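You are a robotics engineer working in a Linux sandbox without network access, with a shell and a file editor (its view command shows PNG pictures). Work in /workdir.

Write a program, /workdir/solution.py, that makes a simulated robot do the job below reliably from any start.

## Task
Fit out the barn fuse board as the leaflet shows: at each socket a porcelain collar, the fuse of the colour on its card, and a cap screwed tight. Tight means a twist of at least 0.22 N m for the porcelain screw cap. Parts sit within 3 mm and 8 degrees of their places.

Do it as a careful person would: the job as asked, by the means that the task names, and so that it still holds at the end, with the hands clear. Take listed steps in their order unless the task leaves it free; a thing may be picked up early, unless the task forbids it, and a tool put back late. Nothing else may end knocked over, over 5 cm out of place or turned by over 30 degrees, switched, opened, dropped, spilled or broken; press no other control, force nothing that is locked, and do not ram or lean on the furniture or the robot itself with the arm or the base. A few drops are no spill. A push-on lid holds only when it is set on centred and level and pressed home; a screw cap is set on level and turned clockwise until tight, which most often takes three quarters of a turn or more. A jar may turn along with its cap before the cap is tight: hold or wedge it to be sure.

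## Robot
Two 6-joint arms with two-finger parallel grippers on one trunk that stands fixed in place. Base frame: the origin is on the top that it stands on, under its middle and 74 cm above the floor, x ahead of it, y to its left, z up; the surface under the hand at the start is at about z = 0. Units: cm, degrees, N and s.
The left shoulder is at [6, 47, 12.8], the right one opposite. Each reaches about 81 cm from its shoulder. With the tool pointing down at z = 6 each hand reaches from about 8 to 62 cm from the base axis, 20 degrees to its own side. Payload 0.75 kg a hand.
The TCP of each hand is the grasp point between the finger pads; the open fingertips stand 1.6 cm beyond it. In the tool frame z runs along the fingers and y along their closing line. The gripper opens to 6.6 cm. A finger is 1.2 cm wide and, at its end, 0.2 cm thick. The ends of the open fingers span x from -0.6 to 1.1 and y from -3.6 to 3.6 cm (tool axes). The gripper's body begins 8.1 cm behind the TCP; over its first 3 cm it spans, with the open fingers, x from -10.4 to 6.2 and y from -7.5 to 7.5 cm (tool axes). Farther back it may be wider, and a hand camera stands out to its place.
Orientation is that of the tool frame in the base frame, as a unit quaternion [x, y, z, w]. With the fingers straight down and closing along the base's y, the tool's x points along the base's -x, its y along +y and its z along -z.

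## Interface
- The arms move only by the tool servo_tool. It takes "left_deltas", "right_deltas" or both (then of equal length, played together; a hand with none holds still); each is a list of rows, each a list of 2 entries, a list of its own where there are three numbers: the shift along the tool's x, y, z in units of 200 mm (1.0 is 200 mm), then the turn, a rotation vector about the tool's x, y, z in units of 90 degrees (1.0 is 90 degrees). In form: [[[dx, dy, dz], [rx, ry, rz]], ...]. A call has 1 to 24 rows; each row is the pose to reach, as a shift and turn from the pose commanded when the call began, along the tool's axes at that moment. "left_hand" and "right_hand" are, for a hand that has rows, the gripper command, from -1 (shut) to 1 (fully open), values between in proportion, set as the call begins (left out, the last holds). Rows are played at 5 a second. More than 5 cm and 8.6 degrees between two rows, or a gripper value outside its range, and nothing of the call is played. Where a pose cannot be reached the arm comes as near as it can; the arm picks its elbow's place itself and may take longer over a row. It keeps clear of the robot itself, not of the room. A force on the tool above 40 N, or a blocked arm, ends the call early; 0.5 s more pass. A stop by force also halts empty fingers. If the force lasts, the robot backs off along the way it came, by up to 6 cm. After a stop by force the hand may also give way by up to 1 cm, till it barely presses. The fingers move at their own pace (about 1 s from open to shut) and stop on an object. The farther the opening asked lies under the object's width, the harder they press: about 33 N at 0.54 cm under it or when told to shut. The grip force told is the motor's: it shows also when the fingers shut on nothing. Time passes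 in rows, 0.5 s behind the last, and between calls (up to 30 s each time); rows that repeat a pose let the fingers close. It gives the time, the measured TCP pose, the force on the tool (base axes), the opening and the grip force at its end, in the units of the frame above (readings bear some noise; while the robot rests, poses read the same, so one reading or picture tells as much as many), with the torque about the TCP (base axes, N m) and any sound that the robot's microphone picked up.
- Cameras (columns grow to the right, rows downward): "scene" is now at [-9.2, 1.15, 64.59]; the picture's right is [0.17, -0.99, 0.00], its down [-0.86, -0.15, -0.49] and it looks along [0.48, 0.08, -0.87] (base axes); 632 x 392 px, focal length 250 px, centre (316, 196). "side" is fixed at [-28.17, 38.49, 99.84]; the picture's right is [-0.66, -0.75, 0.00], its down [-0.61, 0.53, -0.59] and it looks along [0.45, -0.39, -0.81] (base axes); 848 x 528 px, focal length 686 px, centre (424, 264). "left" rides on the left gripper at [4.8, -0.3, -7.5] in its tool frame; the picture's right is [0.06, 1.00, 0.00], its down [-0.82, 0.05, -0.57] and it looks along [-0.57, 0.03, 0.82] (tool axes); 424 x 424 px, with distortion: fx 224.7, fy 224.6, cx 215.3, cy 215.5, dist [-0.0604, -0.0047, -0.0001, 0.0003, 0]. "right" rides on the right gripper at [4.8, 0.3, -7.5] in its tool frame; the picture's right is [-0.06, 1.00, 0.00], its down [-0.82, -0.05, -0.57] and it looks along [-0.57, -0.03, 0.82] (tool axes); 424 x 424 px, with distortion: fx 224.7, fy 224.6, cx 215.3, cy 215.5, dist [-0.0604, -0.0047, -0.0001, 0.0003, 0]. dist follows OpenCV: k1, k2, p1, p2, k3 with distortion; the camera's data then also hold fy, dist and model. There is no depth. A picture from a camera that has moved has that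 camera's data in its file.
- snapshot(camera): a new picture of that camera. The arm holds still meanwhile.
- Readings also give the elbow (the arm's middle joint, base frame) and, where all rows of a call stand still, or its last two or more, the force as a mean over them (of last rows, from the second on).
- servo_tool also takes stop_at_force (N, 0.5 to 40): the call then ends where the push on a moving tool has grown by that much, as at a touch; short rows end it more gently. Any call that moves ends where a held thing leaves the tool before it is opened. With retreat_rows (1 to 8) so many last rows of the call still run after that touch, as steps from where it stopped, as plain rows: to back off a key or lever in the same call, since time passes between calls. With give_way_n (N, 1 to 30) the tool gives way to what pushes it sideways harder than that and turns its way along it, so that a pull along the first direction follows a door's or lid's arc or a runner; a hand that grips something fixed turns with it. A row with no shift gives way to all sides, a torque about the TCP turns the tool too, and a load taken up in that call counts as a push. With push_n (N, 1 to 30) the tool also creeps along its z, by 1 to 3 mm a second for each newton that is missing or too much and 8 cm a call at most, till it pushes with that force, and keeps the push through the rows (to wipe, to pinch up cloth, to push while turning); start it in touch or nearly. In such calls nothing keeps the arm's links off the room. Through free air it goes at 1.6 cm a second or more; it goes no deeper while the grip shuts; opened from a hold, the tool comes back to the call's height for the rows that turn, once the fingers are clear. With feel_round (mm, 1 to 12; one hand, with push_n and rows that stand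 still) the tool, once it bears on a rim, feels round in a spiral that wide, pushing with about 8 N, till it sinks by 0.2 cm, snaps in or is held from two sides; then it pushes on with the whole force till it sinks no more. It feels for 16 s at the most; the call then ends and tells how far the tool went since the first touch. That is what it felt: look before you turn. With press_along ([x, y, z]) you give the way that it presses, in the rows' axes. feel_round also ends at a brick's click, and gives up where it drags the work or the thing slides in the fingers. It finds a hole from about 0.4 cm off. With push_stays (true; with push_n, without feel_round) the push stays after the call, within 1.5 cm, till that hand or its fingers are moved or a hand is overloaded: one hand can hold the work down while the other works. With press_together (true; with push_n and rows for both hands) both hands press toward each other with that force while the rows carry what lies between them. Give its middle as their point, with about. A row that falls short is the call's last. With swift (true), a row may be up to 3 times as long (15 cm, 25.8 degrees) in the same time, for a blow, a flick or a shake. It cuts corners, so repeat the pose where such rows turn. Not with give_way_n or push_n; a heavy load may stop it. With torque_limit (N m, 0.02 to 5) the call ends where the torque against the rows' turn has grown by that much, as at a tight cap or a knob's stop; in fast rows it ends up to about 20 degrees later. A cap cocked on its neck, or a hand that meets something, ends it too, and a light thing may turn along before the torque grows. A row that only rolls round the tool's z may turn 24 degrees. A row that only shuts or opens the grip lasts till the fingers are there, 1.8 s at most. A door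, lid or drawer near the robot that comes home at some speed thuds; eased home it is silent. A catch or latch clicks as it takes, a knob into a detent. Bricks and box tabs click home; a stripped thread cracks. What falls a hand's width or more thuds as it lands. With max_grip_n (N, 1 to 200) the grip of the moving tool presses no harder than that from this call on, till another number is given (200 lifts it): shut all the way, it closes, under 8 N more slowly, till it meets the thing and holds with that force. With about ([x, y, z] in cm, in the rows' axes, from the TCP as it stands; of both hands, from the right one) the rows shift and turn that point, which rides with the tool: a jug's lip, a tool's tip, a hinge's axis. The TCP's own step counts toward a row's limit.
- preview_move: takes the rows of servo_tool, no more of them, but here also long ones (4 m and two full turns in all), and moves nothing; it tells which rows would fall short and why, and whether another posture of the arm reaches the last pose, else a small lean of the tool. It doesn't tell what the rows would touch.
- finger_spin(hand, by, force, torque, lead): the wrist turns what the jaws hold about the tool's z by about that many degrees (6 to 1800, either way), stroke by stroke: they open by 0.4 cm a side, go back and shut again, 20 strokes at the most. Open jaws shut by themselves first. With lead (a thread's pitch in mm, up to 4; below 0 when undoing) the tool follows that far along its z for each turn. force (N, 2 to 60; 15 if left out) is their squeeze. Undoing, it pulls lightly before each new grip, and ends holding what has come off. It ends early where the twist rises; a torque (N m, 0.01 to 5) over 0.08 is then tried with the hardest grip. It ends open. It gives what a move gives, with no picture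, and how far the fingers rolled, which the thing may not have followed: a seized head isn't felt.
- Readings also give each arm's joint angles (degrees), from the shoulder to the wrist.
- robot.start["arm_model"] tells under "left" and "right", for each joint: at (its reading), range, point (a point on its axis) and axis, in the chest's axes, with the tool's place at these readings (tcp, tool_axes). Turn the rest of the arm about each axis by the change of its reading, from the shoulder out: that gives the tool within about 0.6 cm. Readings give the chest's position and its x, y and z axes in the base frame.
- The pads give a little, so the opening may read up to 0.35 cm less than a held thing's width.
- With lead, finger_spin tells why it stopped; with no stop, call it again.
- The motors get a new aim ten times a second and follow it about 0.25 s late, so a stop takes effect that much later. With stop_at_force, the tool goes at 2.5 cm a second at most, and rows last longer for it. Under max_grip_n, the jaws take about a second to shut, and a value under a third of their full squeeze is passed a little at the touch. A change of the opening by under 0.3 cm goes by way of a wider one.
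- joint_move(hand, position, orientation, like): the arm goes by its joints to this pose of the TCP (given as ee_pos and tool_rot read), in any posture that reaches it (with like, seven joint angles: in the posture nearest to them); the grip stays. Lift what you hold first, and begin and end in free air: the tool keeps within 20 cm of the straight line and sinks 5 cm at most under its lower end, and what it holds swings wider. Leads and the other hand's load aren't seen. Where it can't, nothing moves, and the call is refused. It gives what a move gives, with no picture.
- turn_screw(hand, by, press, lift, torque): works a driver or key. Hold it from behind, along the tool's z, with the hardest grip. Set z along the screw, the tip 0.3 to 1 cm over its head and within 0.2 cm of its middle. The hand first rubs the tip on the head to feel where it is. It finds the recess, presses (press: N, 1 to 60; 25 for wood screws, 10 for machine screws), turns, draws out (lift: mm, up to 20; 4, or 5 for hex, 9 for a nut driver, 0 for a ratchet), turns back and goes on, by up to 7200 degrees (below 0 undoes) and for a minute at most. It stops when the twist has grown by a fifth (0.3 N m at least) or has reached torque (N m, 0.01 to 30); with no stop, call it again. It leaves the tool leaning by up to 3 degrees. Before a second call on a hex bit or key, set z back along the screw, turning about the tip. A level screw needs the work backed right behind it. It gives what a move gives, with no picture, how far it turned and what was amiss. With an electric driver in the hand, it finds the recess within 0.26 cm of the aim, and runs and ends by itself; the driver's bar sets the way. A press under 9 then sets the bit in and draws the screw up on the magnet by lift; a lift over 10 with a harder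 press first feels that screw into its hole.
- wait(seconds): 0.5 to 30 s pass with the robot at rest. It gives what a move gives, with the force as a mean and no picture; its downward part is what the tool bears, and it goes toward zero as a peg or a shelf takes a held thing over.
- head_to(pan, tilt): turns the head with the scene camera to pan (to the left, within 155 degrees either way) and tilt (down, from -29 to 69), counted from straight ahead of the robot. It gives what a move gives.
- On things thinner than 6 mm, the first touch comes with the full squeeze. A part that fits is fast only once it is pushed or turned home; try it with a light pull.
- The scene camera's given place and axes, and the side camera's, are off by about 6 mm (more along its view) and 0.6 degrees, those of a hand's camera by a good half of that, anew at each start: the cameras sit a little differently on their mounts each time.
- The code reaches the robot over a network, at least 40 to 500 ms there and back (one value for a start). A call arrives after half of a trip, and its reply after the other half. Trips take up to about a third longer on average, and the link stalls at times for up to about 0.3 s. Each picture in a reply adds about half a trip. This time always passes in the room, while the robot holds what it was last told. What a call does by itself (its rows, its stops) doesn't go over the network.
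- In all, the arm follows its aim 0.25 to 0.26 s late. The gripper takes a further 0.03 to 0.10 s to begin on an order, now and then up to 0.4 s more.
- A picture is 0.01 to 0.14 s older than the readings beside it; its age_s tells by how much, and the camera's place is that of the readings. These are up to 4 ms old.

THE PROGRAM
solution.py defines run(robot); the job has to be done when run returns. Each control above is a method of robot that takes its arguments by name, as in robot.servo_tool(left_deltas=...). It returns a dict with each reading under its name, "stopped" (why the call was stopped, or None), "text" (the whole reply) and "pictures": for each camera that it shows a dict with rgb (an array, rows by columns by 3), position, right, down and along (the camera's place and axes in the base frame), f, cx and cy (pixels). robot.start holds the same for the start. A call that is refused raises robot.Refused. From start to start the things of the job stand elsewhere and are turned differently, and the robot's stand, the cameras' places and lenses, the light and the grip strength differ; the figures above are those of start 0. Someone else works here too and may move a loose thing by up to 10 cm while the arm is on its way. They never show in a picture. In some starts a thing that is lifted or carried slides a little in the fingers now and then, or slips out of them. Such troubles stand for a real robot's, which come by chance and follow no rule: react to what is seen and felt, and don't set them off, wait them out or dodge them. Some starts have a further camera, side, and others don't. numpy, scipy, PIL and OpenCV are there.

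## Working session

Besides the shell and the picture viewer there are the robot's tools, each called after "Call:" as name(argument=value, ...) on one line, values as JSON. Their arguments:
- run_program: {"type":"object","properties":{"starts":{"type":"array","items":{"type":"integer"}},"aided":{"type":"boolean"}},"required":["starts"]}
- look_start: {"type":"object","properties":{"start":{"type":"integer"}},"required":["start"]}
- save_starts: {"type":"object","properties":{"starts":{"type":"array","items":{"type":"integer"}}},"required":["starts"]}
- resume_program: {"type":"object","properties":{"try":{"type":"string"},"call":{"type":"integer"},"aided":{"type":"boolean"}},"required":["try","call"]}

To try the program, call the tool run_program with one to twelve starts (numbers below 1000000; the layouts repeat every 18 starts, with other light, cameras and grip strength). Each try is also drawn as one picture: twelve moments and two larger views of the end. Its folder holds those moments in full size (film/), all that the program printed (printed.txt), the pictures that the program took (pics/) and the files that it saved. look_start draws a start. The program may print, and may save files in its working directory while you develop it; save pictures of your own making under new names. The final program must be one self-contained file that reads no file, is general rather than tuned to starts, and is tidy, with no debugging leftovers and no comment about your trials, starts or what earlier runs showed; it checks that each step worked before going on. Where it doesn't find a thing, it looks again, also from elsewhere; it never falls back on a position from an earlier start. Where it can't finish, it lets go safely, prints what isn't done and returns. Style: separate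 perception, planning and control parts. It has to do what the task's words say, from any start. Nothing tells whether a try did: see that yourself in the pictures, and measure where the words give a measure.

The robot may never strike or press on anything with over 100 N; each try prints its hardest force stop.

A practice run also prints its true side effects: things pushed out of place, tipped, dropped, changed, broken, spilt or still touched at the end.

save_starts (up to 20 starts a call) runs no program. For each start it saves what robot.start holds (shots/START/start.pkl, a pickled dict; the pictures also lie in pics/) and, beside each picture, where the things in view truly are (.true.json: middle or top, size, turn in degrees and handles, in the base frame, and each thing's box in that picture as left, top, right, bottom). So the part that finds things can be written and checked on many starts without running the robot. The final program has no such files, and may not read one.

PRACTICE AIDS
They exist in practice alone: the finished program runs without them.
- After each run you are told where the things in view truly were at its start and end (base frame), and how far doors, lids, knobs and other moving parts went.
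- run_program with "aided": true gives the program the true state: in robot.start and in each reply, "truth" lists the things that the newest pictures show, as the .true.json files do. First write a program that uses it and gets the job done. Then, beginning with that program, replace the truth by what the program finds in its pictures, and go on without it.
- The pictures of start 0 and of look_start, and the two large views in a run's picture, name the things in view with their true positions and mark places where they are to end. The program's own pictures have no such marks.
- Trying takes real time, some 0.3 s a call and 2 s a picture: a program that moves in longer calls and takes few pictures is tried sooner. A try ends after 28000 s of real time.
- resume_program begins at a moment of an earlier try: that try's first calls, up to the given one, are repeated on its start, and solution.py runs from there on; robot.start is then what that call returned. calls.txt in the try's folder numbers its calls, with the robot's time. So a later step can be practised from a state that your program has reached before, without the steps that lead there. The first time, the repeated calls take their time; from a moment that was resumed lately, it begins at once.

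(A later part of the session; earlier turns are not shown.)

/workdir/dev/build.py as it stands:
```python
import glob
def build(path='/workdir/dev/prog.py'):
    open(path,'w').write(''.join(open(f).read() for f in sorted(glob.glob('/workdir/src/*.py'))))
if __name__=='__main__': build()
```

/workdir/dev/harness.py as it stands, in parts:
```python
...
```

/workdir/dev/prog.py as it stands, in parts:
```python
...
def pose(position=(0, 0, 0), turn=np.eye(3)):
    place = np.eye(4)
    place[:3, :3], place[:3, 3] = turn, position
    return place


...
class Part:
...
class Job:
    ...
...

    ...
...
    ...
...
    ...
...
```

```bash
            links = chain(side, q + self.calibration.offsets(side, q))
            forearm = links.wrist + np.outer((0.25, 0.5, 0.75), links.elbow - links.wrist)
            centres.append(np.vstack([carry(links.tool, balls[:, :3]), forearm]))
        centres, radii = np.array(centres), np.r_[balls[:, 3], 4, 4, 4]
        gaps = np.minimum(distance_to(solids, centres), np.where(above_bench, centres[..., 2], 1e3))
        return (gaps - radii).min(1)

    def stances(self, side, tools, rise, opening, solids, facing=None):
        """Those of the tool poses that the arm can come down to from rise above, cheapest first."""
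        found = []
        for tool in tools:
            path = [self.calibration.joints(side, shifted(tool, UP * z)) for z in (0, rise / 2, rise)]
            if all(q is not None for q in path) and np.abs(path[0] - path[-1]).max() < 45 * DEG:
                found.append((tool, path))
        if not found:
            return []
        gaps = self.clearance(side, [q for _, path in found for q in path], opening, solids).reshape(-1, 3).min(1)
        stances = []
        for (tool, path), gap in zip(found, gaps):
            q = path[-1] / DEG
            cost = 2 * max(0, 1.8 - gap) ** 2 + 0.08 * max(0, 36 - q[2]) + 0.05 * max(0, 30 - q[4])
            cost += (q[3] / 70) ** 2 + (q[5] / 130) ** 4 + 0.05 * max(0, q[2] - 145)
            if facing is not None:
                cost += 0.6 * (angle_between(tool[:3, 1], facing) / (60 * DEG)) ** 2
            if gap > 0.25:
                stances.append(Stance(cost, side, tool))
        return sorted(stances, key=lambda stance: stance.cost)

    def pick_stances(self, side, part, pitch):
        tools = [pose(part.place[:3, 3], rot_z(heading)) @ grip_on(part.kind, pitch) for heading in HEADINGS]
        return self.stances(side, tools, hover_rise(part.kind), OPENING[part.kind], self.bench.solids(but_part=part))

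    def socket_stances(self, side, kind, grip, socket):
        seat = self.bench.socket(socket, SEAT[kind] + 0.2)
        tools = [seat @ pose(turn=rot_z(heading)) @ grip for heading in HEADINGS]
        rise = max(RIM[kind] - SEAT[kind] + 1.0, hover_rise(kind) - 1.0)
        return self.stances(side, tools, rise, 2 * RADIUS[kind] + 1.2, self.bench.solids(but_socket=socket),
                            self.bench.board[:3, 1])

    def spot_stances(self, side, part, grip, spot):
        tools = [pose((*spot, 0), rot_z(heading)) @ grip for heading in HEADINGS]
        return self.stances(side, tools, hover_rise(part.kind), OPENING[part.kind], self.bench.solids(but_part=part))

    def best_pick(self, part, onward):
        """The cheapest way to pick the part for which onward(side, grip) gives a stance to put it down in."""
        best = None
        for pitch in PITCHES:
            base = (pitch / (16 * DEG)) ** 2
            for side in SIDES:
                if best is None or base < best.cost:
                    picks = self.pick_stances(side, part, pitch)
                    places = onward(side, grip_on(part.kind, pitch)) if picks else []
                    if places and (best is None or base + picks[0].cost + places[0].cost < best.cost):
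                        best = Stance(base + picks[0].cost + places[0].cost, side, picks[0].tool)
        return best

    def pick_for_socket(self, part, socket):
        return self.best_pick(part, lambda side, grip: self.socket_stances(side, part.kind, grip, socket))

    def free_spots(self, part, cost):
        """Spots on the bench with room for the part and the fingers, cheapest first and well apart."""
        spots = grid(np.arange(6, 56, 1.5), span(40, 1.5))
        room = distance_to(self.bench.solids(but_part=part), np.c_[spots, np.ones(len(spots))])
        costs = np.where(room > RADIUS[part.kind] + 1.8, cost(spots) + 2 * np.maximum(0, 7 - room), np.inf)
        while np.isfinite(costs.min()):
            spot = spots[costs.argmin()]
            costs[np.linalg.norm(spots - spot, axis=1) < 4] = np.inf
            yield spot

    def relay(self, part, socket):
        """A pick and a spot on the bench from which the part can be taken on to the socket."""
        def stretch(spots):
            return np.max([np.linalg.norm(spots - SHOULDER[side][:2], axis=1) for side in SIDES], 0)

        best, standing = None, part.place
        for spot in itertools.islice(self.free_spots(part, stretch), 4):
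            first = self.best_pick(part, lambda side, grip: self.spot_stances(side, part, grip, spot))
            part.place = pose((*spot, 0))
            second = first and self.pick_for_socket(part, socket)
            part.place = standing
            if second and (best is None or first.cost + second.cost < best[0].cost):
                best = first._replace(cost=first.cost + second.cost), spot
        return best

    def raised(self, side, q, height):
        """Joint readings with the tool lifted to this height, and drawn in as far as that needs."""
        tool = self.calibration.tool(side, q)
        inward = unit((SHOULDER[side] - tool[:3, 3]) * (1, 1, 0))
        for draw in range(16):
            high = self.calibration.joints(side, shifted(tool, UP * max(0, height - tool[2, 3]) + inward * draw))
            if high is not None:
                return high
        return q

    def route(self, side, start, goal, opening, held=None):
        """Joint waypoints from start to goal over all that is in the way."""
        solids = self.bench.solids()
        end_gaps = self.clearance(side, [start, goal], opening, solids, held)
        heights = [self.calibration.tool(side, q)[2, 3] for q in (start, goal)]
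        best = None
        for fold, rise in itertools.product((0, 15 * DEG, 35 * DEG), (None, 0, 2, 4, 7, 11, 16)):
            way = [start, goal]
            if rise is not None:
                way[1:1] = [self.raised(side, q, max(heights) + rise) for q in (start, goal)]
                if fold:
                    way.insert(2, (way[1] + way[2]) / 2 + np.array([0, -1, 0.8, 0, 0.2, 0]) * fold)
            path = spaced_out(side, way, 1.0, 5 * DEG)
            tools = np.array([chain(side, q).tool[:3, 3] for q in path])
            wanted = np.min([gap + 0.35 * np.linalg.norm(tools - end, axis=1) - 0.3
                             for gap, end in zip(end_gaps, tools[[0, -1]])] + [np.full(len(path), 2.2)], 0)
            spare = (self.clearance(side, path, opening, solids, held) - wanted).min()
            if spare > 0:
                return way[1:]
            if best is None or spare > best[0]:
                best = spare, way[1:]
        if best[0] < -1.2:
            raise Setback("no clear way for the arm")
        return best[1]


def part_balls(part):
    """Balls that cover a part's rims."""
    angles = np.arange(8) * np.pi / 4
    rims = [arc(UP * z, RADIUS[part.kind] - 0.4, angles, UP).points for z in (0.4, HEIGHT[part.kind] - 0.4)]
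    return np.c_[carry(part.place, np.concatenate(rims)), np.full(16, 0.45)]


def spaced_out(side, waypoints, stride, turn):
    """Joint rows along the waypoints, from the first on, at most stride and turn apart."""
    rows = [waypoints[0]]
    for start, end in zip(waypoints, waypoints[1:]):
        fractions = np.linspace(0, 1, 7)
        tools = [chain(side, start + (end - start) * fraction).tool for fraction in fractions]
        steps = np.array([step_between(a, b, a[:3, 3]) for a, b in zip(tools, tools[1:])])
        effort = max(np.linalg.norm(steps[:, :3], axis=1).max() * 6 / stride,
                     np.linalg.norm(steps[:, 3:], axis=1).max() * 6 / turn, np.abs(end - start).max() / (1.5 * turn))
        count = max(1, int(np.ceil(effort)))
        rows += [start + (end - start) * k / count for k in range(1, count + 1)]
    return rows
E
cat > f_control.py <<'E'


# ------------------------------------------------------------------- control

def read_joints(reply, side):
    """Joint angles that agree best with all the rounded readings of a reply."""
    told = np.delete(reply[f"{side}_joint angles"], 2) * DEG * JOINT_SIGNS[side]
    tool = pose(reply[f"{side}_ee_pos"], Rotation.from_quat(reply[f"{side}_tool_rot"]).as_matrix())
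    links = chain(side, told)
    pivots = np.array([SHOULDER[side], SHOULDER[side], links.elbow, links.wrist, links.wrist, links.wrist])
    slope = np.vstack([np.cross(links.axes, links.tool[:3, 3] - pivots).T, links.axes.T, np.eye(6)])
    miss = np.r_[step_between(links.tool, tool, links.tool[:3, 3]), np.zeros(6)]
    noise = np.r_[[0.01] * 3, [6e-4] * 9]
    return told + np.linalg.lstsq(slope / noise[:, None], miss / noise, rcond=None)[0]


def stated_mount(start, side):
    return inverse(chain(side, read_joints(start, side)).tool) @ camera_pose(start["pictures"][side])


class Arm:
    """Moves one arm by its joints, leading each by the amount that its friction holds it back."""

    FRICTION = np.array([0.17, 0.7, 0.5, 0.17, 0.3, 0.25]) * DEG

    def __init__(self, robot, side, calibration):
        self.robot, self.side, self.calibration = robot, side, calibration
        self.take(robot.start)
        self.sent = self.q.copy()
        self.rising = np.zeros(6, bool)
        self.lead = np.array([-self.FRICTION, self.FRICTION])
        self.held = None

    def take(self, reply):
        self.reply = reply
        self.q = read_joints(reply, self.side)
        self.opening = reply[f"{self.side}_opening"]

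    @property
    def tool(self):
        return self.calibration.tool(self.side, self.q)

    def rows(self, commands):
        back = inverse(chain(self.side, self.sent).tool)
        steps = [back @ chain(self.side, q).tool for q in commands]
        return [[(step[:3, 3] / 20).tolist(), (rot_vector(step[:3, :3]) / (90 * DEG)).tolist()] for step in steps]

    def send(self, commands, **options):
        """Play rows of joint commands; tells whether they ran to their end."""
        for first in range(0, len(commands), 24):
            chunk = commands[first:first + 24]
            self.take(self.robot.servo_tool(**{f"{self.side}_deltas": self.rows(chunk)}, **options))
            self.sent = chunk[-1]
            if self.reply["stopped"] or "out of reach" in self.reply["text"]:
                self.sent = self.q.copy()
                return False
        return True

    def follow(self, waypoints, stride=2.5, learn=True, **options):
        rows = spaced_out(self.side, [self.q] + list(waypoints), stride, 5.5 * DEG)[1:]
        if len(rows) > 2:
            rows.insert(-1, 0.25 * rows[-2] + 0.75 * rows[-1])
        commands, turned_at = [], self.q
        for q in rows + rows[-1:]:
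            moved = np.abs(q - turned_at) > 0.04 * DEG
            self.rising = np.where(moved, q > turned_at, self.rising)
            turned_at = np.where(moved, q, turned_at)
            commands.append(q + np.where(self.rising, self.lead[1], self.lead[0]))
        if not self.send(commands, **options):
            raise Setback(f"the {self.side} arm was stopped: {self.reply['stopped'] or 'out of reach'}")
        if learn:
            short = np.clip(rows[-1] - self.q, -0.5 * DEG, 0.5 * DEG)
            self.lead += short * np.array([np.where(self.rising, 0.3, 0.6), np.where(self.rising, 0.6, 0.3)])
            middle, half = self.lead.mean(0), (self.lead[1] - self.lead[0]) / 2
            self.lead = middle + np.outer((-1, 1), np.clip(half, 0.4 * self.FRICTION, 1.6 * self.FRICTION))

    def glide(self, tool, stride=1.0, **options):
        """Move the tool along a straight line."""
        start = self.tool
        step = step_between(start, tool, start[:3, 3])
        count = int(np.linalg.norm(step[:3]) / stride) + 1
        waypoints = [self.calibration.joints(self.side, nudged(start, step * k / count, start[:3, 3]))
                     for k in range(1, count + 1)]
        if waypoints[-1] is None:
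            raise Setback(f"the {self.side} arm cannot reach there")
        self.follow([q for q in waypoints if q is not None], 1.5 * stride, **options)

    def settle(self, tool, point, across, along, tries=5):
        """Bring a point that rides with the tool to its place, within across sideways and along in height."""
        for attempt in range(tries + 1):
            miss = step_between(self.tool, tool, carry(self.tool, point))
            if np.linalg.norm(miss[:2]) < across and abs(miss[2]) < along and np.linalg.norm(miss[3:]) < 1.2 * DEG:
                return True
            if attempt < tries:
                self.glide(tool, 0.6)
        return False

    def grip(self, opening):
        """Set the fingers' opening, or shut them, and give them time to get there."""
        command = float(np.clip(2 * opening / FULL_OPENING - 1, -1, 1))
        self.send([self.sent] * (4 + int(abs(opening - self.opening) * 0.6)), **{f"{self.side}_hand": command})

    def picture(self):
        """A picture of the hand's camera; the arm's readings are brought up to its moment."""
        picture = self.robot.snapshot(camera=self.side)["pictures"][self.side]
        q = joints_for(self.side, camera_pose(picture) @ inverse(self.calibration.mounts[self.side]))
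        if q is not None and np.abs(q - self.q).max() < 3 * DEG:
            self.q = q
        return picture

    def view(self, picture=None):
        picture = picture or self.picture()
        view = View(picture, self.calibration.camera(self.side, self.q))
        mask_hand(view, self.tool, self.opening)
        return view
E
cat > g_job.py <<'E'


# ------------------------------------------------------------------- the job

HEAD_POSES = ((0, 63), (18, 58), (-18, 58), (0, 69), (0, 50))
# Views of the board for calibration: place along it, heading (both towards the arm's own side), pitch, range.
CALIBRATION_VIEWS = ((5, 0, 0, 23), (3, -35, 25, 19), (9, 30, 0, 16), (-3, -55, 28, 18), (8, 0, -14, 17),
                     (6, -70, 6, 16), (0, -20, 15, 15))


class Job:
    def __init__(self, robot):
        self.robot = robot
        self.calibration = Calibration({side: stated_mount(robot.start, side) for side in SIDES})
        self.arms = {side: Arm(robot, side, self.calibration) for side in SIDES}
        self.bench = self.planner = None
        self.scene_error = pose()
        self.busy = None

    # Moving about

    def rest_joints(self, side):
        return joints_for(side, pose((27, SHOULDER[side][1], 22), pointing_down()))

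    def travel(self, arm, q):
        if q is None:
            raise Setback(f"the {arm.side} arm cannot reach there")
        if self.busy not in (None, arm):
            self.park()
        self.busy = arm
        arm.follow(self.planner.route(arm.side, arm.q, q, arm.opening, arm.held))

    def travel_to(self, arm, tool):
        self.travel(arm, self.calibration.joints(arm.side, tool))

    def park(self):
        if self.busy:
            self.travel(self.busy, self.rest_joints(self.busy.side))
            self.busy = None

    # Looking

    def scene_view(self, head):
        self.robot.head_to(pan=head[0], tilt=head[1])
        picture = self.robot.snapshot(camera="scene")["pictures"]["scene"]
        return View(picture, self.scene_error @ camera_pose(picture))

    def prepare(self):
        """Find the board, calibrate both arms on it and list the parts."""
        for arm in self.arms.values():
            rest = chain(arm.side, self.rest_joints(arm.side)).tool
            arm.glide(shifted(rest, UP * max(0, arm.tool[2, 3] - rest[2, 3])), 2.0)
        for head in HEAD_POSES:
            view = self.scene_view(head)
            if found := find_board(view):
                break
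        else:
            raise Setback("the fuse board was not found")
        board, colours = found
        self.bench = Bench(board, colours, find_leaflet(view, board), find_block(view, board))
        self.planner = Planner(self.bench, self.calibration)
        self.calibration.expect_board(board)
        for arm in self.arms.values():
            self.calibrate(arm)
        self.scene_error = self.bench.board @ inverse(board)
        self.bench.leaflet, self.bench.block = (None if place is None else self.scene_error @ place
                                                for place in (self.bench.leaflet, self.bench.block))
        self.survey(HEAD_POSES[0])

    def calibrate(self, arm):
        own, seen = np.sign(SHOULDER[arm.side][1]), 0
        for along, heading, pitch, distance in CALIBRATION_VIEWS:
            turn = pointing_down(own * heading * DEG, pitch * DEG)
            sight = turn @ rot_y(-17 * DEG) @ UP
            eye = carry(self.bench.board, (-2.5, own * along, 3)) - sight * (distance if seen else 23)
            tool = pose(eye - turn @ self.calibration.mounts[arm.side][:3, 3], turn)
            q = self.planner.raised_to_reach(arm.side, tool)
            if q is None or self.planner.clearance(arm.side, [q], arm.opening, self.bench.solids())[0] < 2.5:
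                continue
            self.travel(arm, q)
            picture = arm.picture()
            fingers = finger_fit(picture, self.calibration.mounts[arm.side], arm.opening)
            if fingers.support > 0.55:
                self.calibration.saw_fingers(arm.side, fingers)
            seen += self.see_board(arm, arm.view(picture), search=3.5 if seen < 4 else 1.5) is not None
        if seen < 3:
            raise Setback(f"the {arm.side} hand's camera did not find the board")

    def see_board(self, arm, view, search=0.0):
        """The board's pose as this view has it, or None if too little of it shows."""
        bench, expected = self.bench, self.bench.board
        pivot = carry(expected, np.clip(carry(inverse(expected), arm.tool[:3, 3]), (-4, -12, 0), (0, 12, NECK_TOP)))

        def edges_for(eye):
            return board_edges(eye, bench.colours, bench.bare())

        start = expected
        if search:
            edges = board_edges(carry(inverse(expected), view.eye), bench.colours, bench.bare(), 1.0)
            steps = grid(span(search, 0.3), span(search, 0.3), [0], [0], [0], span(8 * DEG, 2.5 * DEG))
            places = np.array([nudged(expected, step, pivot) for step in steps])
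            start = places[sweep(view, edges, places, 3.0).argmax()]
        fit = fit_edges(view, edges_for, start, pivot, doubt_of(1.0, 3 * DEG) if search else doubt_of(0.3, DEG),
                        solids=bench.solids(), reaches=(10, 7, 4, 3, 2, 2) if search else (5, 3, 2, 2))
        if fit.support < 0.5 or fit.count < 45:
            return None
        self.calibration.saw_board(arm.side, arm.q, view, fit, pivot)
        seen = inverse(view.place) @ fit.place
        view.place, bench.board = self.calibration.camera(arm.side, arm.q), self.calibration.board()
        prior = np.linalg.inv(doubt_of(0.1, 0.3 * DEG))
        step = np.linalg.solve(fit.information + prior,
                               fit.information @ step_between(bench.board, view.place @ seen, pivot))
        return nudged(bench.board, step, pivot)

    def survey(self, head):
        self.park()
        self.bench.loose = find_loose_parts(self.scene_view(head), self.bench)

    def see_standing(self, view, part, reach):
        """Where the part stands, within reach of where it was thought to be, or None."""
        others = [other.place[:2, 3] for other in self.bench.loose if other is not part and other.kind == part.kind]
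        spots = part.place[:2, 3] + grid(*[span(reach, 0.18 if reach < 4 else 0.3)] * 2)
        for other in others:
            spots = spots[np.linalg.norm(spots - other, axis=1) > 2.0]
        solids = self.bench.solids(but_part=part)
        spots = spots[distance_to(solids, np.c_[spots, np.full(len(spots), 0.5)]) > 0]
        for _, fit in standing_parts(view, part.kind, part.colour, spots, solids, 2.0, 2):
            if fit.support > 0.55 and fit.count > 30 and (not part.colour or fuse_colour(view, fit.place) == part.colour):
                return fit.place
        return None

    def see_held(self, arm, view):
        """Measure where the held part sits in the fingers."""
        held, tool = arm.held, arm.tool
        expected = tool @ held.place
        pivot = carry(tool, (0, 0, 1.0))

        def edges_for(eye):
            return part_edges(held.kind, held.colour, eye)

        doubt = doubt_of((0.4, 0.08, 0.4), np.array([1.5, 8, 1.5]) * DEG, tool[:3, :3])
        fit = fit_edges(view, edges_for, expected, pivot, doubt, reaches=(7, 4, 3, 2, 2))
        if fit.support < 0.5:
            raise Setback(f"the {held} is not seen in the fingers")
        held.place = inverse(tool) @ spun_like(fit.place, expected)

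    # Handling

    def pick(self, part, stance):
        arm, kind = self.arms[stance.side], part.kind
        grip = inverse(pose(part.place[:3, 3])) @ stance.tool
        self.travel_to(arm, shifted(stance.tool, UP * hover_rise(kind)))
        arm.grip(OPENING[kind])
        view = arm.view()
        place = self.see_standing(view, part, 2.5)
        if place is None:
            raise Setback(f"the {part} is not where it stood")
        part.place = place
        goal = pose(place[:3, 3]) @ grip
        arm.settle(shifted(goal, UP * (hover_rise(kind) - 1.2)), (0, 0, 1), 0.2, 0.3, 2)
        arm.settle(shifted(goal, UP * 0.3), (0, 0, 1), 0.2, 0.3, 1)
        place = self.see_standing(arm.view(), part, 0.9)
        if place is None:
            raise Setback(f"the {part} is not between the fingers")
        part.place = place
        arm.settle(pose(place[:3, 3]) @ grip, (0, 0, 1), 0.1, 0.1, 4)
        arm.grip(0)
        if abs(arm.opening - 2 * RADIUS[kind] + 0.15) > 0.35:
            raise Setback(f"the fingers did not close on the {part}")
        self.bench.loose.remove(part)
        in_hand = inverse(arm.tool) @ place
        arm.held = Part(kind, spun_like(in_hand, inverse(grip_on(kind, 0))), part.colour)
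        arm.held.place[1, 3] = 0
        arm.glide(shifted(arm.tool, UP * hover_rise(kind)))
        self.see_held(arm, arm.view())
        return arm

    def aim(self, arm, socket):
        """Look at the held part and the board; gives the board's pose."""
        view = arm.view()
        self.see_held(arm, view)
        mask_part(view, Part(arm.held.kind, arm.tool @ arm.held.place))
        board = self.see_board(arm, view)
        return self.bench.board if board is None else board

    def insert(self, arm, socket):
        held, kind = arm.held, arm.held.kind
        stances = self.planner.socket_stances(arm.side, kind, inverse(held.place), socket)
        if not stances:
            raise Setback(f"the {held} cannot be set on its socket as it is held")
        facing = stances[0].tool @ held.place
        board = self.bench.board

        def tool_at(height):
            return spun_like(self.bench.socket(socket, height, board), facing) @ inverse(held.place)

        self.travel_to(arm, tool_at(RIM[kind] + 1.2))
        board = self.aim(arm, socket)
        for attempt in range(4):
            arm.settle(tool_at(RIM[kind] + 0.35), held.place[:3, 3], 0.1, 0.15, 2)
            board = self.aim(arm, socket)
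            arm.settle(tool_at(RIM[kind] + 0.3), held.place[:3, 3], 0.05, 0.15, 6)
            height = RIM[kind] + 0.3
            while height > SEAT[kind] - 0.6:
                height -= 0.5
                arm.glide(tool_at(height), 0.25, learn=False)
                at = carry(inverse(self.bench.socket(socket, 0, board)), (arm.tool @ held.place)[:3, 3])
                print('   down', round(height, 2), at.round(2), arm.reply[arm.side + '_contact_force'])
                if at[2] - height > 0.4:
                    break
            board = self.aim(arm, socket)
            at = carry(inverse(self.bench.socket(socket, 0, board)), (arm.tool @ held.place)[:3, 3])
            print('   in at', at.round(2))
            if at[2] < NECK_TOP - (0.4 if kind != 'cap' else -0.3):
                break
        arm.glide(shifted(arm.tool, UP * 0.03), learn=False)
        arm.grip(2 * RADIUS[kind] + 1.2)
        self.bench.fitted[socket][kind] = Part(kind, self.bench.socket(socket, SEAT[kind]), held.colour)
        arm.held = None
        arm.view()
        arm.glide(shifted(arm.tool, UP * (hover_rise(kind) - 0.8)))
        arm.view()

    def fit(self, kind, socket):
        parts = [part for part in self.bench.loose
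                 if part.kind == kind and (kind != "fuse" or part.colour == self.bench.colours[socket])]
        plans = [(stance, part) for part in parts if (stance := self.planner.pick_for_socket(part, socket))]
        stance, part = min(plans, key=lambda plan: plan[0].cost)
        print(kind, socket, part.place[:2, 3].round(1), stance.side, round(stance.cost, 1))
        self.insert(self.pick(part, stance), socket)
E
python - <<'E'
s=open('/workdir/src/e_planning.py').read()
a=s.index("    def raised(self");b=s.index("    def route(")
s=s[:a]+'''    def drawn_in(self, side, tool):
        """Joint readings for the pose, drawn in towards the shoulder as far as that needs, or None."""
        inward = unit((SHOULDER[side] - tool[:3, 3]) * (1, 1, 0))
        tries = (self.calibration.joints(side, shifted(tool, inward * draw)) for draw in range(12))
        return next((q for q in tries if q is not None), None)

    def raised(self, side, q, height):
        tool = self.calibration.tool(side, q)
        high = self.drawn_in(side, shifted(tool, UP * max(0, height - tool[2, 3])))
        return q if high is None else high

'''+s[b:]
open('/workdir/src/e_planning.py','w').write(s)
s=open('/workdir/src/g_job.py').read().replace('raised_to_reach','drawn_in');open('/workdir/src/g_job.py','w').write(s)
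E
cat > /workdir/dev/harness.py <<'E'
"""development only: logs what the program sees and does"""
import sys,pickle,time,os,traceback,numpy as np,cv2
np.set_printoptions(precision=2,suppress=True,linewidth=200)
class Spy:
    def __init__(s,robot): s._r=robot;s.start=robot.start;s.Refused=robot.Refused;s.n=0;s.clock=0;s.truth=None;s.last=None
    def __getattr__(s,k):
        f=getattr(s._r,k)
        def g(**kw):
            r=f(**kw);s.n+=1;s.clock=r.get('clock',s.clock)
            if k=='snapshot': s.truth=r.get('truth')
            if r.get('stopped') or k in('finger_spin',) or 'out of reach' in r['text']: log('REPLY',k,r.get('stopped'),[l for l in r['text'].split('\n') if not l.startswith(('left_','right_','chest','head','clock'))])
            return r
        return g
F=None;SPY=None;DATA=[];CUR={}
def log(*a): print(f'[{SPY.n} {SPY.clock:.0f}s]',*a,file=F,flush=True)
def install(P,robot):
    global F,SPY
    F=open('log.txt','w');SPY=Spy(robot);os.makedirs('ov',exist_ok=True)
    def pr(*a): log('PRINT',*a);print(*a) if not str(a[0]).startswith('  ') else None
    P.print=pr
    vi=P.View.__init__
    def init(s,picture,place):
        vi(s,picture,place);s.pic=picture
    P.View.__init__=init
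    av=P.Arm.view
    def view(s,picture=None):
        v=av(s,picture);v.name=f'{SPY.n:04d}';v.ov=cv2.resize(v.pic['rgb'],None,fx=2,fy=2,interpolation=cv2.INTER_CUBIC);v.rec=dict(n=SPY.n,side=s.side,q=s.q.copy(),opening=s.opening,place=v.place.copy(),tool=s.tool,held=s.held and (s.held.kind,s.held.colour,s.held.place.copy()),pic={k:x for k,x in v.pic.items() if k!='rgb'},png=cv2.imencode('.png',v.pic['rgb'])[1],fits=[],truth=SPY.truth,caller=sys._getframe(1).f_code.co_name);DATA.append(v.rec)
        cv2.imwrite(f'ov/{v.name}.jpg',v.ov[:,:,::-1]);return v
    P.Arm.view=view
    fe=P.fit_edges
    def fit(view,edges_for,start,pivot,doubt,*a,**k):
        f=fe(view,edges_for,start,pivot,doubt,*a,**k);who=sys._getframe(1).f_code.co_name
        if hasattr(view,'ov'):
            E=edges_for(P.carry(P.inverse(f.place),view.eye));W=P.carry(f.place,E.points);W=W[view.shows(W)];W=W[~view.hidden(W,k.get('solids',()))] if len(W) else W
            for u in view.project(W): cv2.circle(view.ov,tuple(((u+.5)*16-4).astype(int)),9,(255,0,255) if 'board' in who else (0,255,255) if f.support>.5 else (255,0,0),-1,cv2.LINE_AA,3)
            cv2.imwrite(f'ov/{view.name}.jpg',view.ov[:,:,::-1]);view.rec['fits'].append((who,P.inverse(view.place)@f.place,f.support,f.count))
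            d=P.step_between(start,f.place,pivot);log('fit',who,f'sup {f.support:.2f} n {f.count}',d[:3],np.degrees(d[3:]).round(1))
        elif who=='finger_fit': log('fingers',f'sup {f.support:.2f}',f.place[:3,3])
        return f
    P.fit_edges=fit
    fo=P.Arm.follow
    def follow(s,w,*a,**k):
        q0=s.q.copy();t0=s.tool;fo(s,w,*a,**k);g=s.calibration.tool(s.side,w[-1]);e=P.step_between(g,s.tool,g[:3,3])
        log('  move',s.side[0],f'{np.linalg.norm(g[:3,3]-t0[:3,3]):.2f} to',g[:3,3].round(1),'err',e[:3],'dq',np.degrees(w[-1]-q0),'eq',np.degrees(s.q-w[-1]))
    P.Arm.follow=follow
    gr=P.Arm.grip
    def grip(s,o,*a,**k):
        r=gr(s,o,*a,**k);log('grip',o,'->',s.opening,s.reply[s.side+'_grip_force']);return r
    P.Arm.grip=grip
    return SPY
def finish(job=None):
    pickle.dump(dict(data=DATA,state=job and job.calibration.state,mounts=job and job.calibration.mounts,colours=job and job.bench and job.bench.colours),open('data.pkl','wb'))
    if job: log('state',job.calibration.state[:3],[(np.degrees(job.calibration.arm_state(s,None)[:8]),job.calibration.arm_state(s,None)[8:11]) for s in ('left','right')])
E
cat > /workdir/dev/t_scene.py <<'E'
import sys,pickle,json,time; sys.path.insert(0,'/workdir/dev')
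import build; build.build()
from prog import *
np.set_printoptions(precision=2,suppress=True,linewidth=200)
pics=[(st,pickle.load(open(f'/workdir/runs/007_start{st}/scene.pkl','rb'))[1][0]) for st in (4,6,13,16)]+[(i,pickle.load(open(f'/workdir/shots/{i}/start.pkl','rb'))['pictures']['scene']) for i in (0,5,9,15)]
for st,p in pics:
    v=View(p,camera_pose(p));t=time.time();B,c=find_board(v);b=Bench(B,c,find_leaflet(v,B),find_block(v,B));b.loose=find_loose_parts(v,b)
    print(st,round(time.time()-t,1),[(str(p),*p.place[:2,3].round().astype(int).tolist()) for p in b.loose])
    s=pickle.load(open(f'/workdir/shots/{st}/start.pkl','rb'));cal=Calibration({k:stated_mount(s,k) for k in SIDES});pl=Planner(b,cal)
    if st in (4,6,13,16):
      for kind,order in (('collar',(3,2,1,0)),('fuse',range(4)),('cap',range(4))):
        for so in order:
            t=time.time();ps=[p for p in b.loose if p.kind==kind and (kind!='fuse' or p.colour==c[so])];pp=[(x,p) for p in ps if (x:=pl.pick_for_socket(p,so))]
            if not ps: continue
            if pp: x,p=min(pp,key=lambda a:a[0].cost);r=''
            else: p=ps[0];x,r=pl.relay(p,so)
            print('   ',kind,so,x.side,round(x.cost,1),'pitch',round(np.degrees(angle_between(x.tool[:3,2],-UP))),r,round(time.time()-t,1));b.loose.remove(p);b.fitted[so][kind]=Part(kind,b.socket(so,SEAT[kind]))
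E
python /workdir/dev/t_scene.py
```

```text
4 6.7 [('cap', 20, -20), ('cap', 31, -27), ('cap', 7, -28), ('cap', 12, -14), ('collar', 31, 24), ('collar', 19, 32), ('collar', 29, 33), ('collar', 26, 44), ('red fuse', -2, 20), ('green fuse', 2, -21), ('blue fuse', 32, -1)]
    collar 3 left 1.5 pitch 12  0.4
    collar 2 left 0.8 pitch 0  0.4
    collar 1 left 0.9 pitch 0  0.2
    collar 0 left 0.8 pitch 0  0.1
    fuse 0 right 1.6 pitch 12  0.1
    fuse 1 left 0.1 pitch 0  0.1
    fuse 2 left 0.1 pitch 0  0.1
    cap 0 left 0.7 pitch 12  0.3
    cap 1 right 0.1 pitch 0  0.2
    cap 2 right 0.1 pitch 0  0.1
    cap 3 right 0.1 pitch 0  0.0
6 6.4 [('cap', 28, -23), ('cap', 36, -33), ('cap', 20, -33), ('cap', 27, -31), ('collar', 39, 32), ('collar', 35, 25), ('collar', 51, 18), ('collar', 38, 17), ('red fuse', 23, -6), ('blue fuse', 27, 28), ('green fuse', 53, 8), ('yellow fuse', 31, 3)]
    collar 3 left 7.1 pitch 37  0.7
    collar 2 left 2.7 pitch 22  0.3
    collar 1 left 1.3 pitch 12  0.2
    collar 0 left 0.8 pitch 0  0.1
    fuse 0 left 0.6 pitch 12  0.0
    fuse 1 left 0.6 pitch 12  0.1
    fuse 2 right 0.0 pitch 0  0.1
    fuse 3 right 0.2 pitch 0  0.1
    cap 0 right 2.1 pitch 22  0.5
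    cap 1 right 0.4 pitch 0  0.2
    cap 2 right 0.0 pitch 0  0.1
    cap 3 right 0.0 pitch 0  0.1
13 7.7 [('cap', 14, -26), ('cap', 9, -18), ('cap', 28, -26), ('cap', 37, -34), ('collar', 36, 31), ('collar', 47, 28), ('collar', 32, 39), ('collar', 42, 12), ('red fuse', 20, -21), ('green fuse', 0, 11), ('blue fuse', 20, 40), ('yellow fuse', 7, 15), ('fuse', 28, 37), ('fuse', 32, 29)]
    collar 3 left 1.2 pitch 12  0.4
    collar 2 left 0.8 pitch 0  0.4
    collar 1 left 0.8 pitch 0  0.3
    collar 0 left 0.7 pitch 0  0.1
    fuse 0 left 1.6 pitch 12  0.2
    fuse 1 left 0.2 pitch 0  0.1
    fuse 2 right 0.1 pitch 0  0.1
    fuse 3 left 0.6 pitch 12  0.1
    cap 0 left 2.0 pitch 22  0.6
    cap 1 right 1.7 pitch 12  0.2
    cap 2 right 0.1 pitch 0  0.1
    cap 3 right 0.1 pitch 0  0.1
16 6.2 [('cap', 20, -30), ('cap', 35, -23), ('cap', 38, -35), ('cap', 25, -23), ('collar', 51, 31), ('collar', 40, 22), ('collar', 41, 30), ('collar', 49, 21), ('red fuse', 23, -4), ('blue fuse', 29, 29), ('yellow fuse', 17, 5), ('green fuse', 50, 2), ('red fuse', 32, 7), ('fuse', 44, 20), ('red fuse', 32, 2)]
    collar 3 left 4.6 pitch 30  0.6
    collar 2 left 1.3 pitch 12  0.2
    collar 1 left 0.9 pitch 0  0.2
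    collar 0 left 0.8 pitch 0  0.1
    fuse 0 left 2.0 pitch 22  0.0
    fuse 1 left 0.0 pitch 0  0.0
    fuse 2 right 0.0 pitch 0  0.2
    fuse 3 right 0.0 pitch 0  0.1
    cap 0 right 4.5 pitch 30  0.4
    cap 1 right 1.5 pitch 12  0.2
    cap 2 right 0.0 pitch 0  0.1
    cap 3 right 0.0 pitch 0  0.1
0 6.6 [('cap', 17, -17), ('cap', 17, -33), ('cap', 9, -26), ('cap', 24, -19), ('collar', 35, 26), ('collar', 22, 29), ('collar', 48, 32), ('collar', 30, 50), ('blue fuse', 6, 16), ('green fuse', 29, 36), ('red fuse', 29, -12), ('yellow fuse', 13, -1)]
5 6.1 [('cap', 28, -25), ('cap', 26, -31), ('cap', 9, -17), ('cap', 24, -41), ('collar', 37, 35), ('collar', 24, 23), ('collar', 28, 31), ('collar', 46, 26), ('blue fuse', 30, 36), ('yellow fuse', 6, 6), ('green fuse', 33, 19), ('red fuse', 20, 30)]
9 6.5 [('cap', 25, -24), ('cap', 17, -21), ('cap', 27, -36), ('cap', 9, -32), ('collar', 20, 32), ('collar', 41, 25), ('collar', 32, 32), ('collar', 22, 42), ('green fuse', 5, 20), ('red fuse', 12, -9), ('blue fuse', 23, 21), ('yellow fuse', 15, -15)]
15 6.3 [('cap', 15, -25), ('cap', 15, -32), ('cap', 21, -30), ('cap', 28, -44), ('collar', 23, 20), ('collar', 40, 26), ('collar', 24, 33), ('collar', 39, 10), ('blue fuse', 5, -7), ('red fuse', 5, 8), ('yellow fuse', 34, -9)]
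```

```bash
cd /workdir; cat >> dev/harness.py <<'E'
def truth_parts(P,job):
    T={}
    job.robot.head_to(pan=0,tilt=63)
    for t in job.robot.snapshot(camera='scene')['truth']:
        n=t['name'];k='collar' if 'collar' in n else 'cap' if 'cap' in n else 'fuse' if 'cartridge' in n else None
        if k and t['foot_top_z'][0]<0.5: T[id(t)]=P.Part(k,P.pose((*t['centre'][:2],0)),n.split()[0] if k=='fuse' else None)
    job.bench.loose=list(T.values())
E
cat > solution.py <<'E'
import sys; sys.path.insert(0,'/workdir/dev')
import prog as P, harness as H, numpy as np, traceback
def run(robot):
    r=H.install(P,robot);job=P.Job(r)
    try:
        job.prepare();H.truth_parts(P,job)
        for kind,s in (('collar',2),('collar',1),('fuse',2),('fuse',1),('cap',2)):
            job.fit(kind,s)
        job.park()
    except Exception: H.log(traceback.format_exc());print(traceback.format_exc()[-400:])
    H.finish(job)
E
python dev/build.py
```

```text
(no output)
```

Call:
run_program(starts=[0,5,8,16], aided=true)

```text
start 0: the program ran to its end; ended at 376 s after 226 calls; force stops 0; side effects: none; picture: runs/008_start0/film.png
truly, at the start (base frame, cm): porcelain collar middle [22.1, 27.5, 0.6], turned 155.0 degrees; green fuse cartridge middle [29.3, 35.2, 2.5], turned -118.0 degrees; porcelain collar middle [29.4, 48.4, 0.6], turned -122.0 degrees; blue fuse cartridge middle [6.2, 15.4, 2.5], turned 2.0 degrees; porcelain collar middle [34.4, 25.3, 0.6], turned -100.0 degrees; red fuse cartridge middle [29.2, -13.0, 2.5], turned 155.0 degrees; porcelain collar middle [47.6, 31.0, 0.6], turned 138.0 degrees; yellow fuse cartridge middle [12.7, -1.3, 2.5], turned -42.0 degrees; porcelain screw cap middle [16.3, -18.1, 1.7], turned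 -143.0 degrees; porcelain screw cap middle [8.7, -26.5, 1.7], turned -92.0 degrees; porcelain screw cap middle [24.0, -20.0, 1.7], turned 73.0 degrees; porcelain screw cap middle [16.6, -34.0, 1.7], turned 83.0 degrees; fuse block middle [11.5, 18.0, 1.1], turned -90.0 degrees
truly, at the end (base frame, cm): porcelain collar middle [25.0, 8.7, 4.8], turned 171.0 degrees; green fuse cartridge middle [29.3, 35.2, 2.5], turned -118.0 degrees; porcelain collar middle [25.0, 1.3, 4.8], turned -167.0 degrees; blue fuse cartridge middle [25.0, 8.6, 4.7], turned 17.0 degrees; porcelain collar middle [34.4, 25.3, 0.6], turned -100.0 degrees; red fuse cartridge middle [24.9, 1.3, 4.7], turned 82.0 degrees; porcelain collar middle [47.6, 31.0, 0.6], turned 138.0 degrees; yellow fuse cartridge middle [12.7, -1.3, 2.5], turned -42.0 degrees; porcelain screw cap middle [16.3, -18.1, 1.7], turned -143.0 degrees; porcelain screw cap middle [25.0, 1.3, 7.0], turned -153.0 degrees; porcelain screw cap middle [24.0, -20.0, 1.7], turned 73.0 degrees; porcelain screw cap middle [16.6, -34.0, 1.7], turned 83.0 degrees; fuse block middle [11.5, 18.0, 1.1], turned -90.0 degrees
collar 2 [29.4 48.4] left 0.8
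collar 1 [22.1 27.5] left 0.8
fuse 2 [ 29.2 -13. ] right 0.1
fuse 1 [ 6.2 15.4] left 0.1
cap 2 [  8.7 -26.5] right 0.1

start 5: the program ran to its end; ended at 338 s after 210 calls; force stops 0; side effects: none; picture: runs/008_start5/film.png
truly, at the start (base frame, cm): porcelain collar middle [24.9, 22.4, 0.6], turned -173.0 degrees; green fuse cartridge middle [33.8, 18.3, 2.5], turned 60.0 degrees; porcelain collar middle [28.5, 30.2, 0.6], turned 92.0 degrees; blue fuse cartridge middle [29.8, 36.0, 2.5], turned 67.0 degrees; porcelain collar middle [46.6, 25.7, 0.6], turned -153.0 degrees; red fuse cartridge middle [20.0, 30.1, 2.5], turned -161.0 degrees; porcelain collar middle [37.3, 34.3, 0.6], turned 27.0 degrees; yellow fuse cartridge middle [6.5, 5.9, 2.5], turned 31.0 degrees; porcelain screw cap middle [9.4, -17.3, 1.7], turned -46.0 degrees; porcelain screw cap middle [26.9, -32.0, 1.7], turned -169.0 degrees; porcelain screw cap middle [29.6, -25.5, 1.7], turned 93.0 degrees; porcelain screw cap middle [24.8, -41.7, 1.7], turned -59.0 degrees; fuse block middle [16.5, 13.0, 1.1], turned -90.0 degrees; fuse board leaflet middle [51.1, -2.8, 13.3], turned -98.0 degrees
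truly, at the end (base frame, cm): porcelain collar middle [30.0, -3.8, 4.8], turned -173.0 degrees; green fuse cartridge middle [33.8, 18.3, 2.5], turned 60.0 degrees; porcelain collar middle [28.5, 30.2, 0.6], turned 92.0 degrees; blue fuse cartridge middle [30.0, 3.6, 4.7], turned 99.0 degrees; porcelain collar middle [46.6, 25.7, 0.6], turned -153.0 degrees; red fuse cartridge middle [30.0, -3.7, 4.7], turned -101.0 degrees; porcelain collar middle [30.0, 3.7, 4.8], turned 13.0 degrees; yellow fuse cartridge middle [6.5, 5.9, 2.5], turned 31.0 degrees; porcelain screw cap middle [9.4, -17.3, 1.7], turned -46.0 degrees; porcelain screw cap middle [26.9, -32.0, 1.7], turned -169.0 degrees; porcelain screw cap middle [30.0, -3.7, 7.0], turned 52.0 degrees; porcelain screw cap middle [24.8, -41.7, 1.7], turned -59.0 degrees; fuse block middle [16.5, 13.0, 1.1], turned -90.0 degrees
collar 2 [24.9 22.4] left 0.8
collar 1 [37.3 34.3] left 0.8
fuse 2 [20.  30.1] left 0.1
fuse 1 [29.8 36. ] left 0.1
cap 2 [ 29.6 -25.5] right 0.1

start 8: the program ran to its end; ended at 347 s after 224 calls; force stops 0; side effects: none; picture: runs/008_start8/film.png
truly, at the start (base frame, cm): porcelain collar middle [27.7, 26.7, 0.6], turned -108.0 degrees; green fuse cartridge middle [13.0, 28.5, 2.5], turned 12.0 degrees; porcelain collar middle [35.1, 38.7, 0.6], turned -94.0 degrees; blue fuse cartridge middle [21.3, 11.4, 2.5], turned 21.0 degrees; porcelain collar middle [43.3, 22.5, 0.6], turned -9.0 degrees; red fuse cartridge middle [1.2, 17.3, 2.5], turned 33.0 degrees; porcelain collar middle [45.5, 32.1, 0.6], turned 156.0 degrees; yellow fuse cartridge middle [17.0, -11.5, 2.5], turned -59.0 degrees; porcelain screw cap middle [3.6, -9.7, 1.7], turned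 119.0 degrees; porcelain screw cap middle [11.3, -27.1, 1.7], turned -135.0 degrees; porcelain screw cap middle [38.6, -22.6, 1.7], turned -137.0 degrees; porcelain screw cap middle [21.3, -24.7, 1.7], turned 97.0 degrees; fuse block middle [16.5, 13.0, 1.1], turned -90.0 degrees; fuse board leaflet middle [58.4, -12.4, 13.3], turned -101.0 degrees
truly, at the end (base frame, cm): porcelain collar middle [30.0, -3.7, 4.8], turned -98.0 degrees; green fuse cartridge middle [13.0, 28.5, 2.5], turned 12.0 degrees; porcelain collar middle [30.0, 3.7, 4.8], turned -121.0 degrees; blue fuse cartridge middle [30.0, 3.7, 4.7], turned 21.0 degrees; porcelain collar middle [43.3, 22.5, 0.6], turned -9.0 degrees; red fuse cartridge middle [30.0, -3.7, 4.7], turned 124.0 degrees; porcelain collar middle [45.5, 32.1, 0.6], turned 156.0 degrees; yellow fuse cartridge middle [17.0, -11.5, 2.5], turned -59.0 degrees; porcelain screw cap middle [3.6, -9.7, 1.7], turned 119.0 degrees; porcelain screw cap middle [30.0, -3.7, 7.0], turned 149.0 degrees; porcelain screw cap middle [38.6, -22.6, 1.7], turned -137.0 degrees; porcelain screw cap middle [21.3, -24.7, 1.7], turned 97.0 degrees; fuse block middle [16.5, 13.0, 1.1], turned -90.0 degrees
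collar 2 [27.7 26.7] left 0.8
collar 1 [35.1 38.7] left 0.8
fuse 2 [ 1.2 17.3] left 0.0
fuse 1 [21.3 11.4] left 0.2
cap 2 [ 11.3 -27.1] right 0.1

start 16: the program ran to its end; ended at 220 s after 122 calls; force stops 0; side effects: none; picture: runs/008_start16/film.png
truly, at the start (base frame, cm): porcelain collar middle [39.8, 22.1, 0.6], turned -6.0 degrees; green fuse cartridge middle [50.2, 1.7, 2.5], turned 81.0 degrees; porcelain collar middle [41.0, 30.5, 0.6], turned 90.0 degrees; blue fuse cartridge middle [29.2, 29.4, 2.5], turned -81.0 degrees; porcelain collar middle [49.0, 21.1, 0.6], turned 27.0 degrees; red fuse cartridge middle [22.9, -4.3, 2.5], turned 79.0 degrees; porcelain collar middle [51.2, 31.5, 0.6], turned -50.0 degrees; yellow fuse cartridge middle [16.3, 4.7, 2.5], turned 115.0 degrees; porcelain screw cap middle [24.5, -23.5, 1.7], turned -130.0 degrees; porcelain screw cap middle [19.3, -31.0, 1.7], turned 30.0 degrees; porcelain screw cap middle [35.4, -23.3, 1.7], turned 145.0 degrees; porcelain screw cap middle [37.9, -35.8, 1.7], turned 180.0 degrees; fuse block middle [26.5, 13.0, 1.1], turned -90.0 degrees
truly, at the end (base frame, cm): porcelain collar middle [39.8, 22.1, 0.6], turned -6.0 degrees; green fuse cartridge middle [50.2, 1.7, 2.5], turned 81.0 degrees; porcelain collar middle [40.0, 3.7, 4.8], turned 81.0 degrees; blue fuse cartridge middle [29.2, 29.4, 2.5], turned -81.0 degrees; porcelain collar middle [49.0, 21.1, 0.6], turned 27.0 degrees; red fuse cartridge middle [22.9, -4.3, 2.5], turned 79.0 degrees; porcelain collar middle [40.0, -3.8, 4.8], turned -81.0 degrees; yellow fuse cartridge middle [16.3, 4.7, 2.5], turned 115.0 degrees; porcelain screw cap middle [24.5, -23.5, 1.7], turned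 -130.0 degrees; porcelain screw cap middle [19.3, -31.0, 1.7], turned 30.0 degrees; porcelain screw cap middle [35.4, -23.3, 1.7], turned 145.0 degrees; porcelain screw cap middle [37.9, -35.8, 1.7], turned 180.0 degrees; fuse block middle [26.5, 13.0, 1.1], turned -90.0 degrees
collar 2 [51.2 31.5] left 1.3
collar 1 [41.  30.5] left 0.8
fuse 2 [22.9 -4.3] right 0.0
t recent call last):
  File "solution.py", line 8, in run
    job.fit(kind,s)
    ~~~~~~~^^^^^^^^
  File "/workdir/dev/prog.py", line 1295, in fit
    self.insert(self.pick(part, stance), socket)
                ~~~~~~~~~^^^^^^^^^^^^^^
  File "/workdir/dev/prog.py", line 1229, in pick
    raise Setback(f"the {part} is not between the fingers")
prog.Setback: the red fuse is not between the fingers
```

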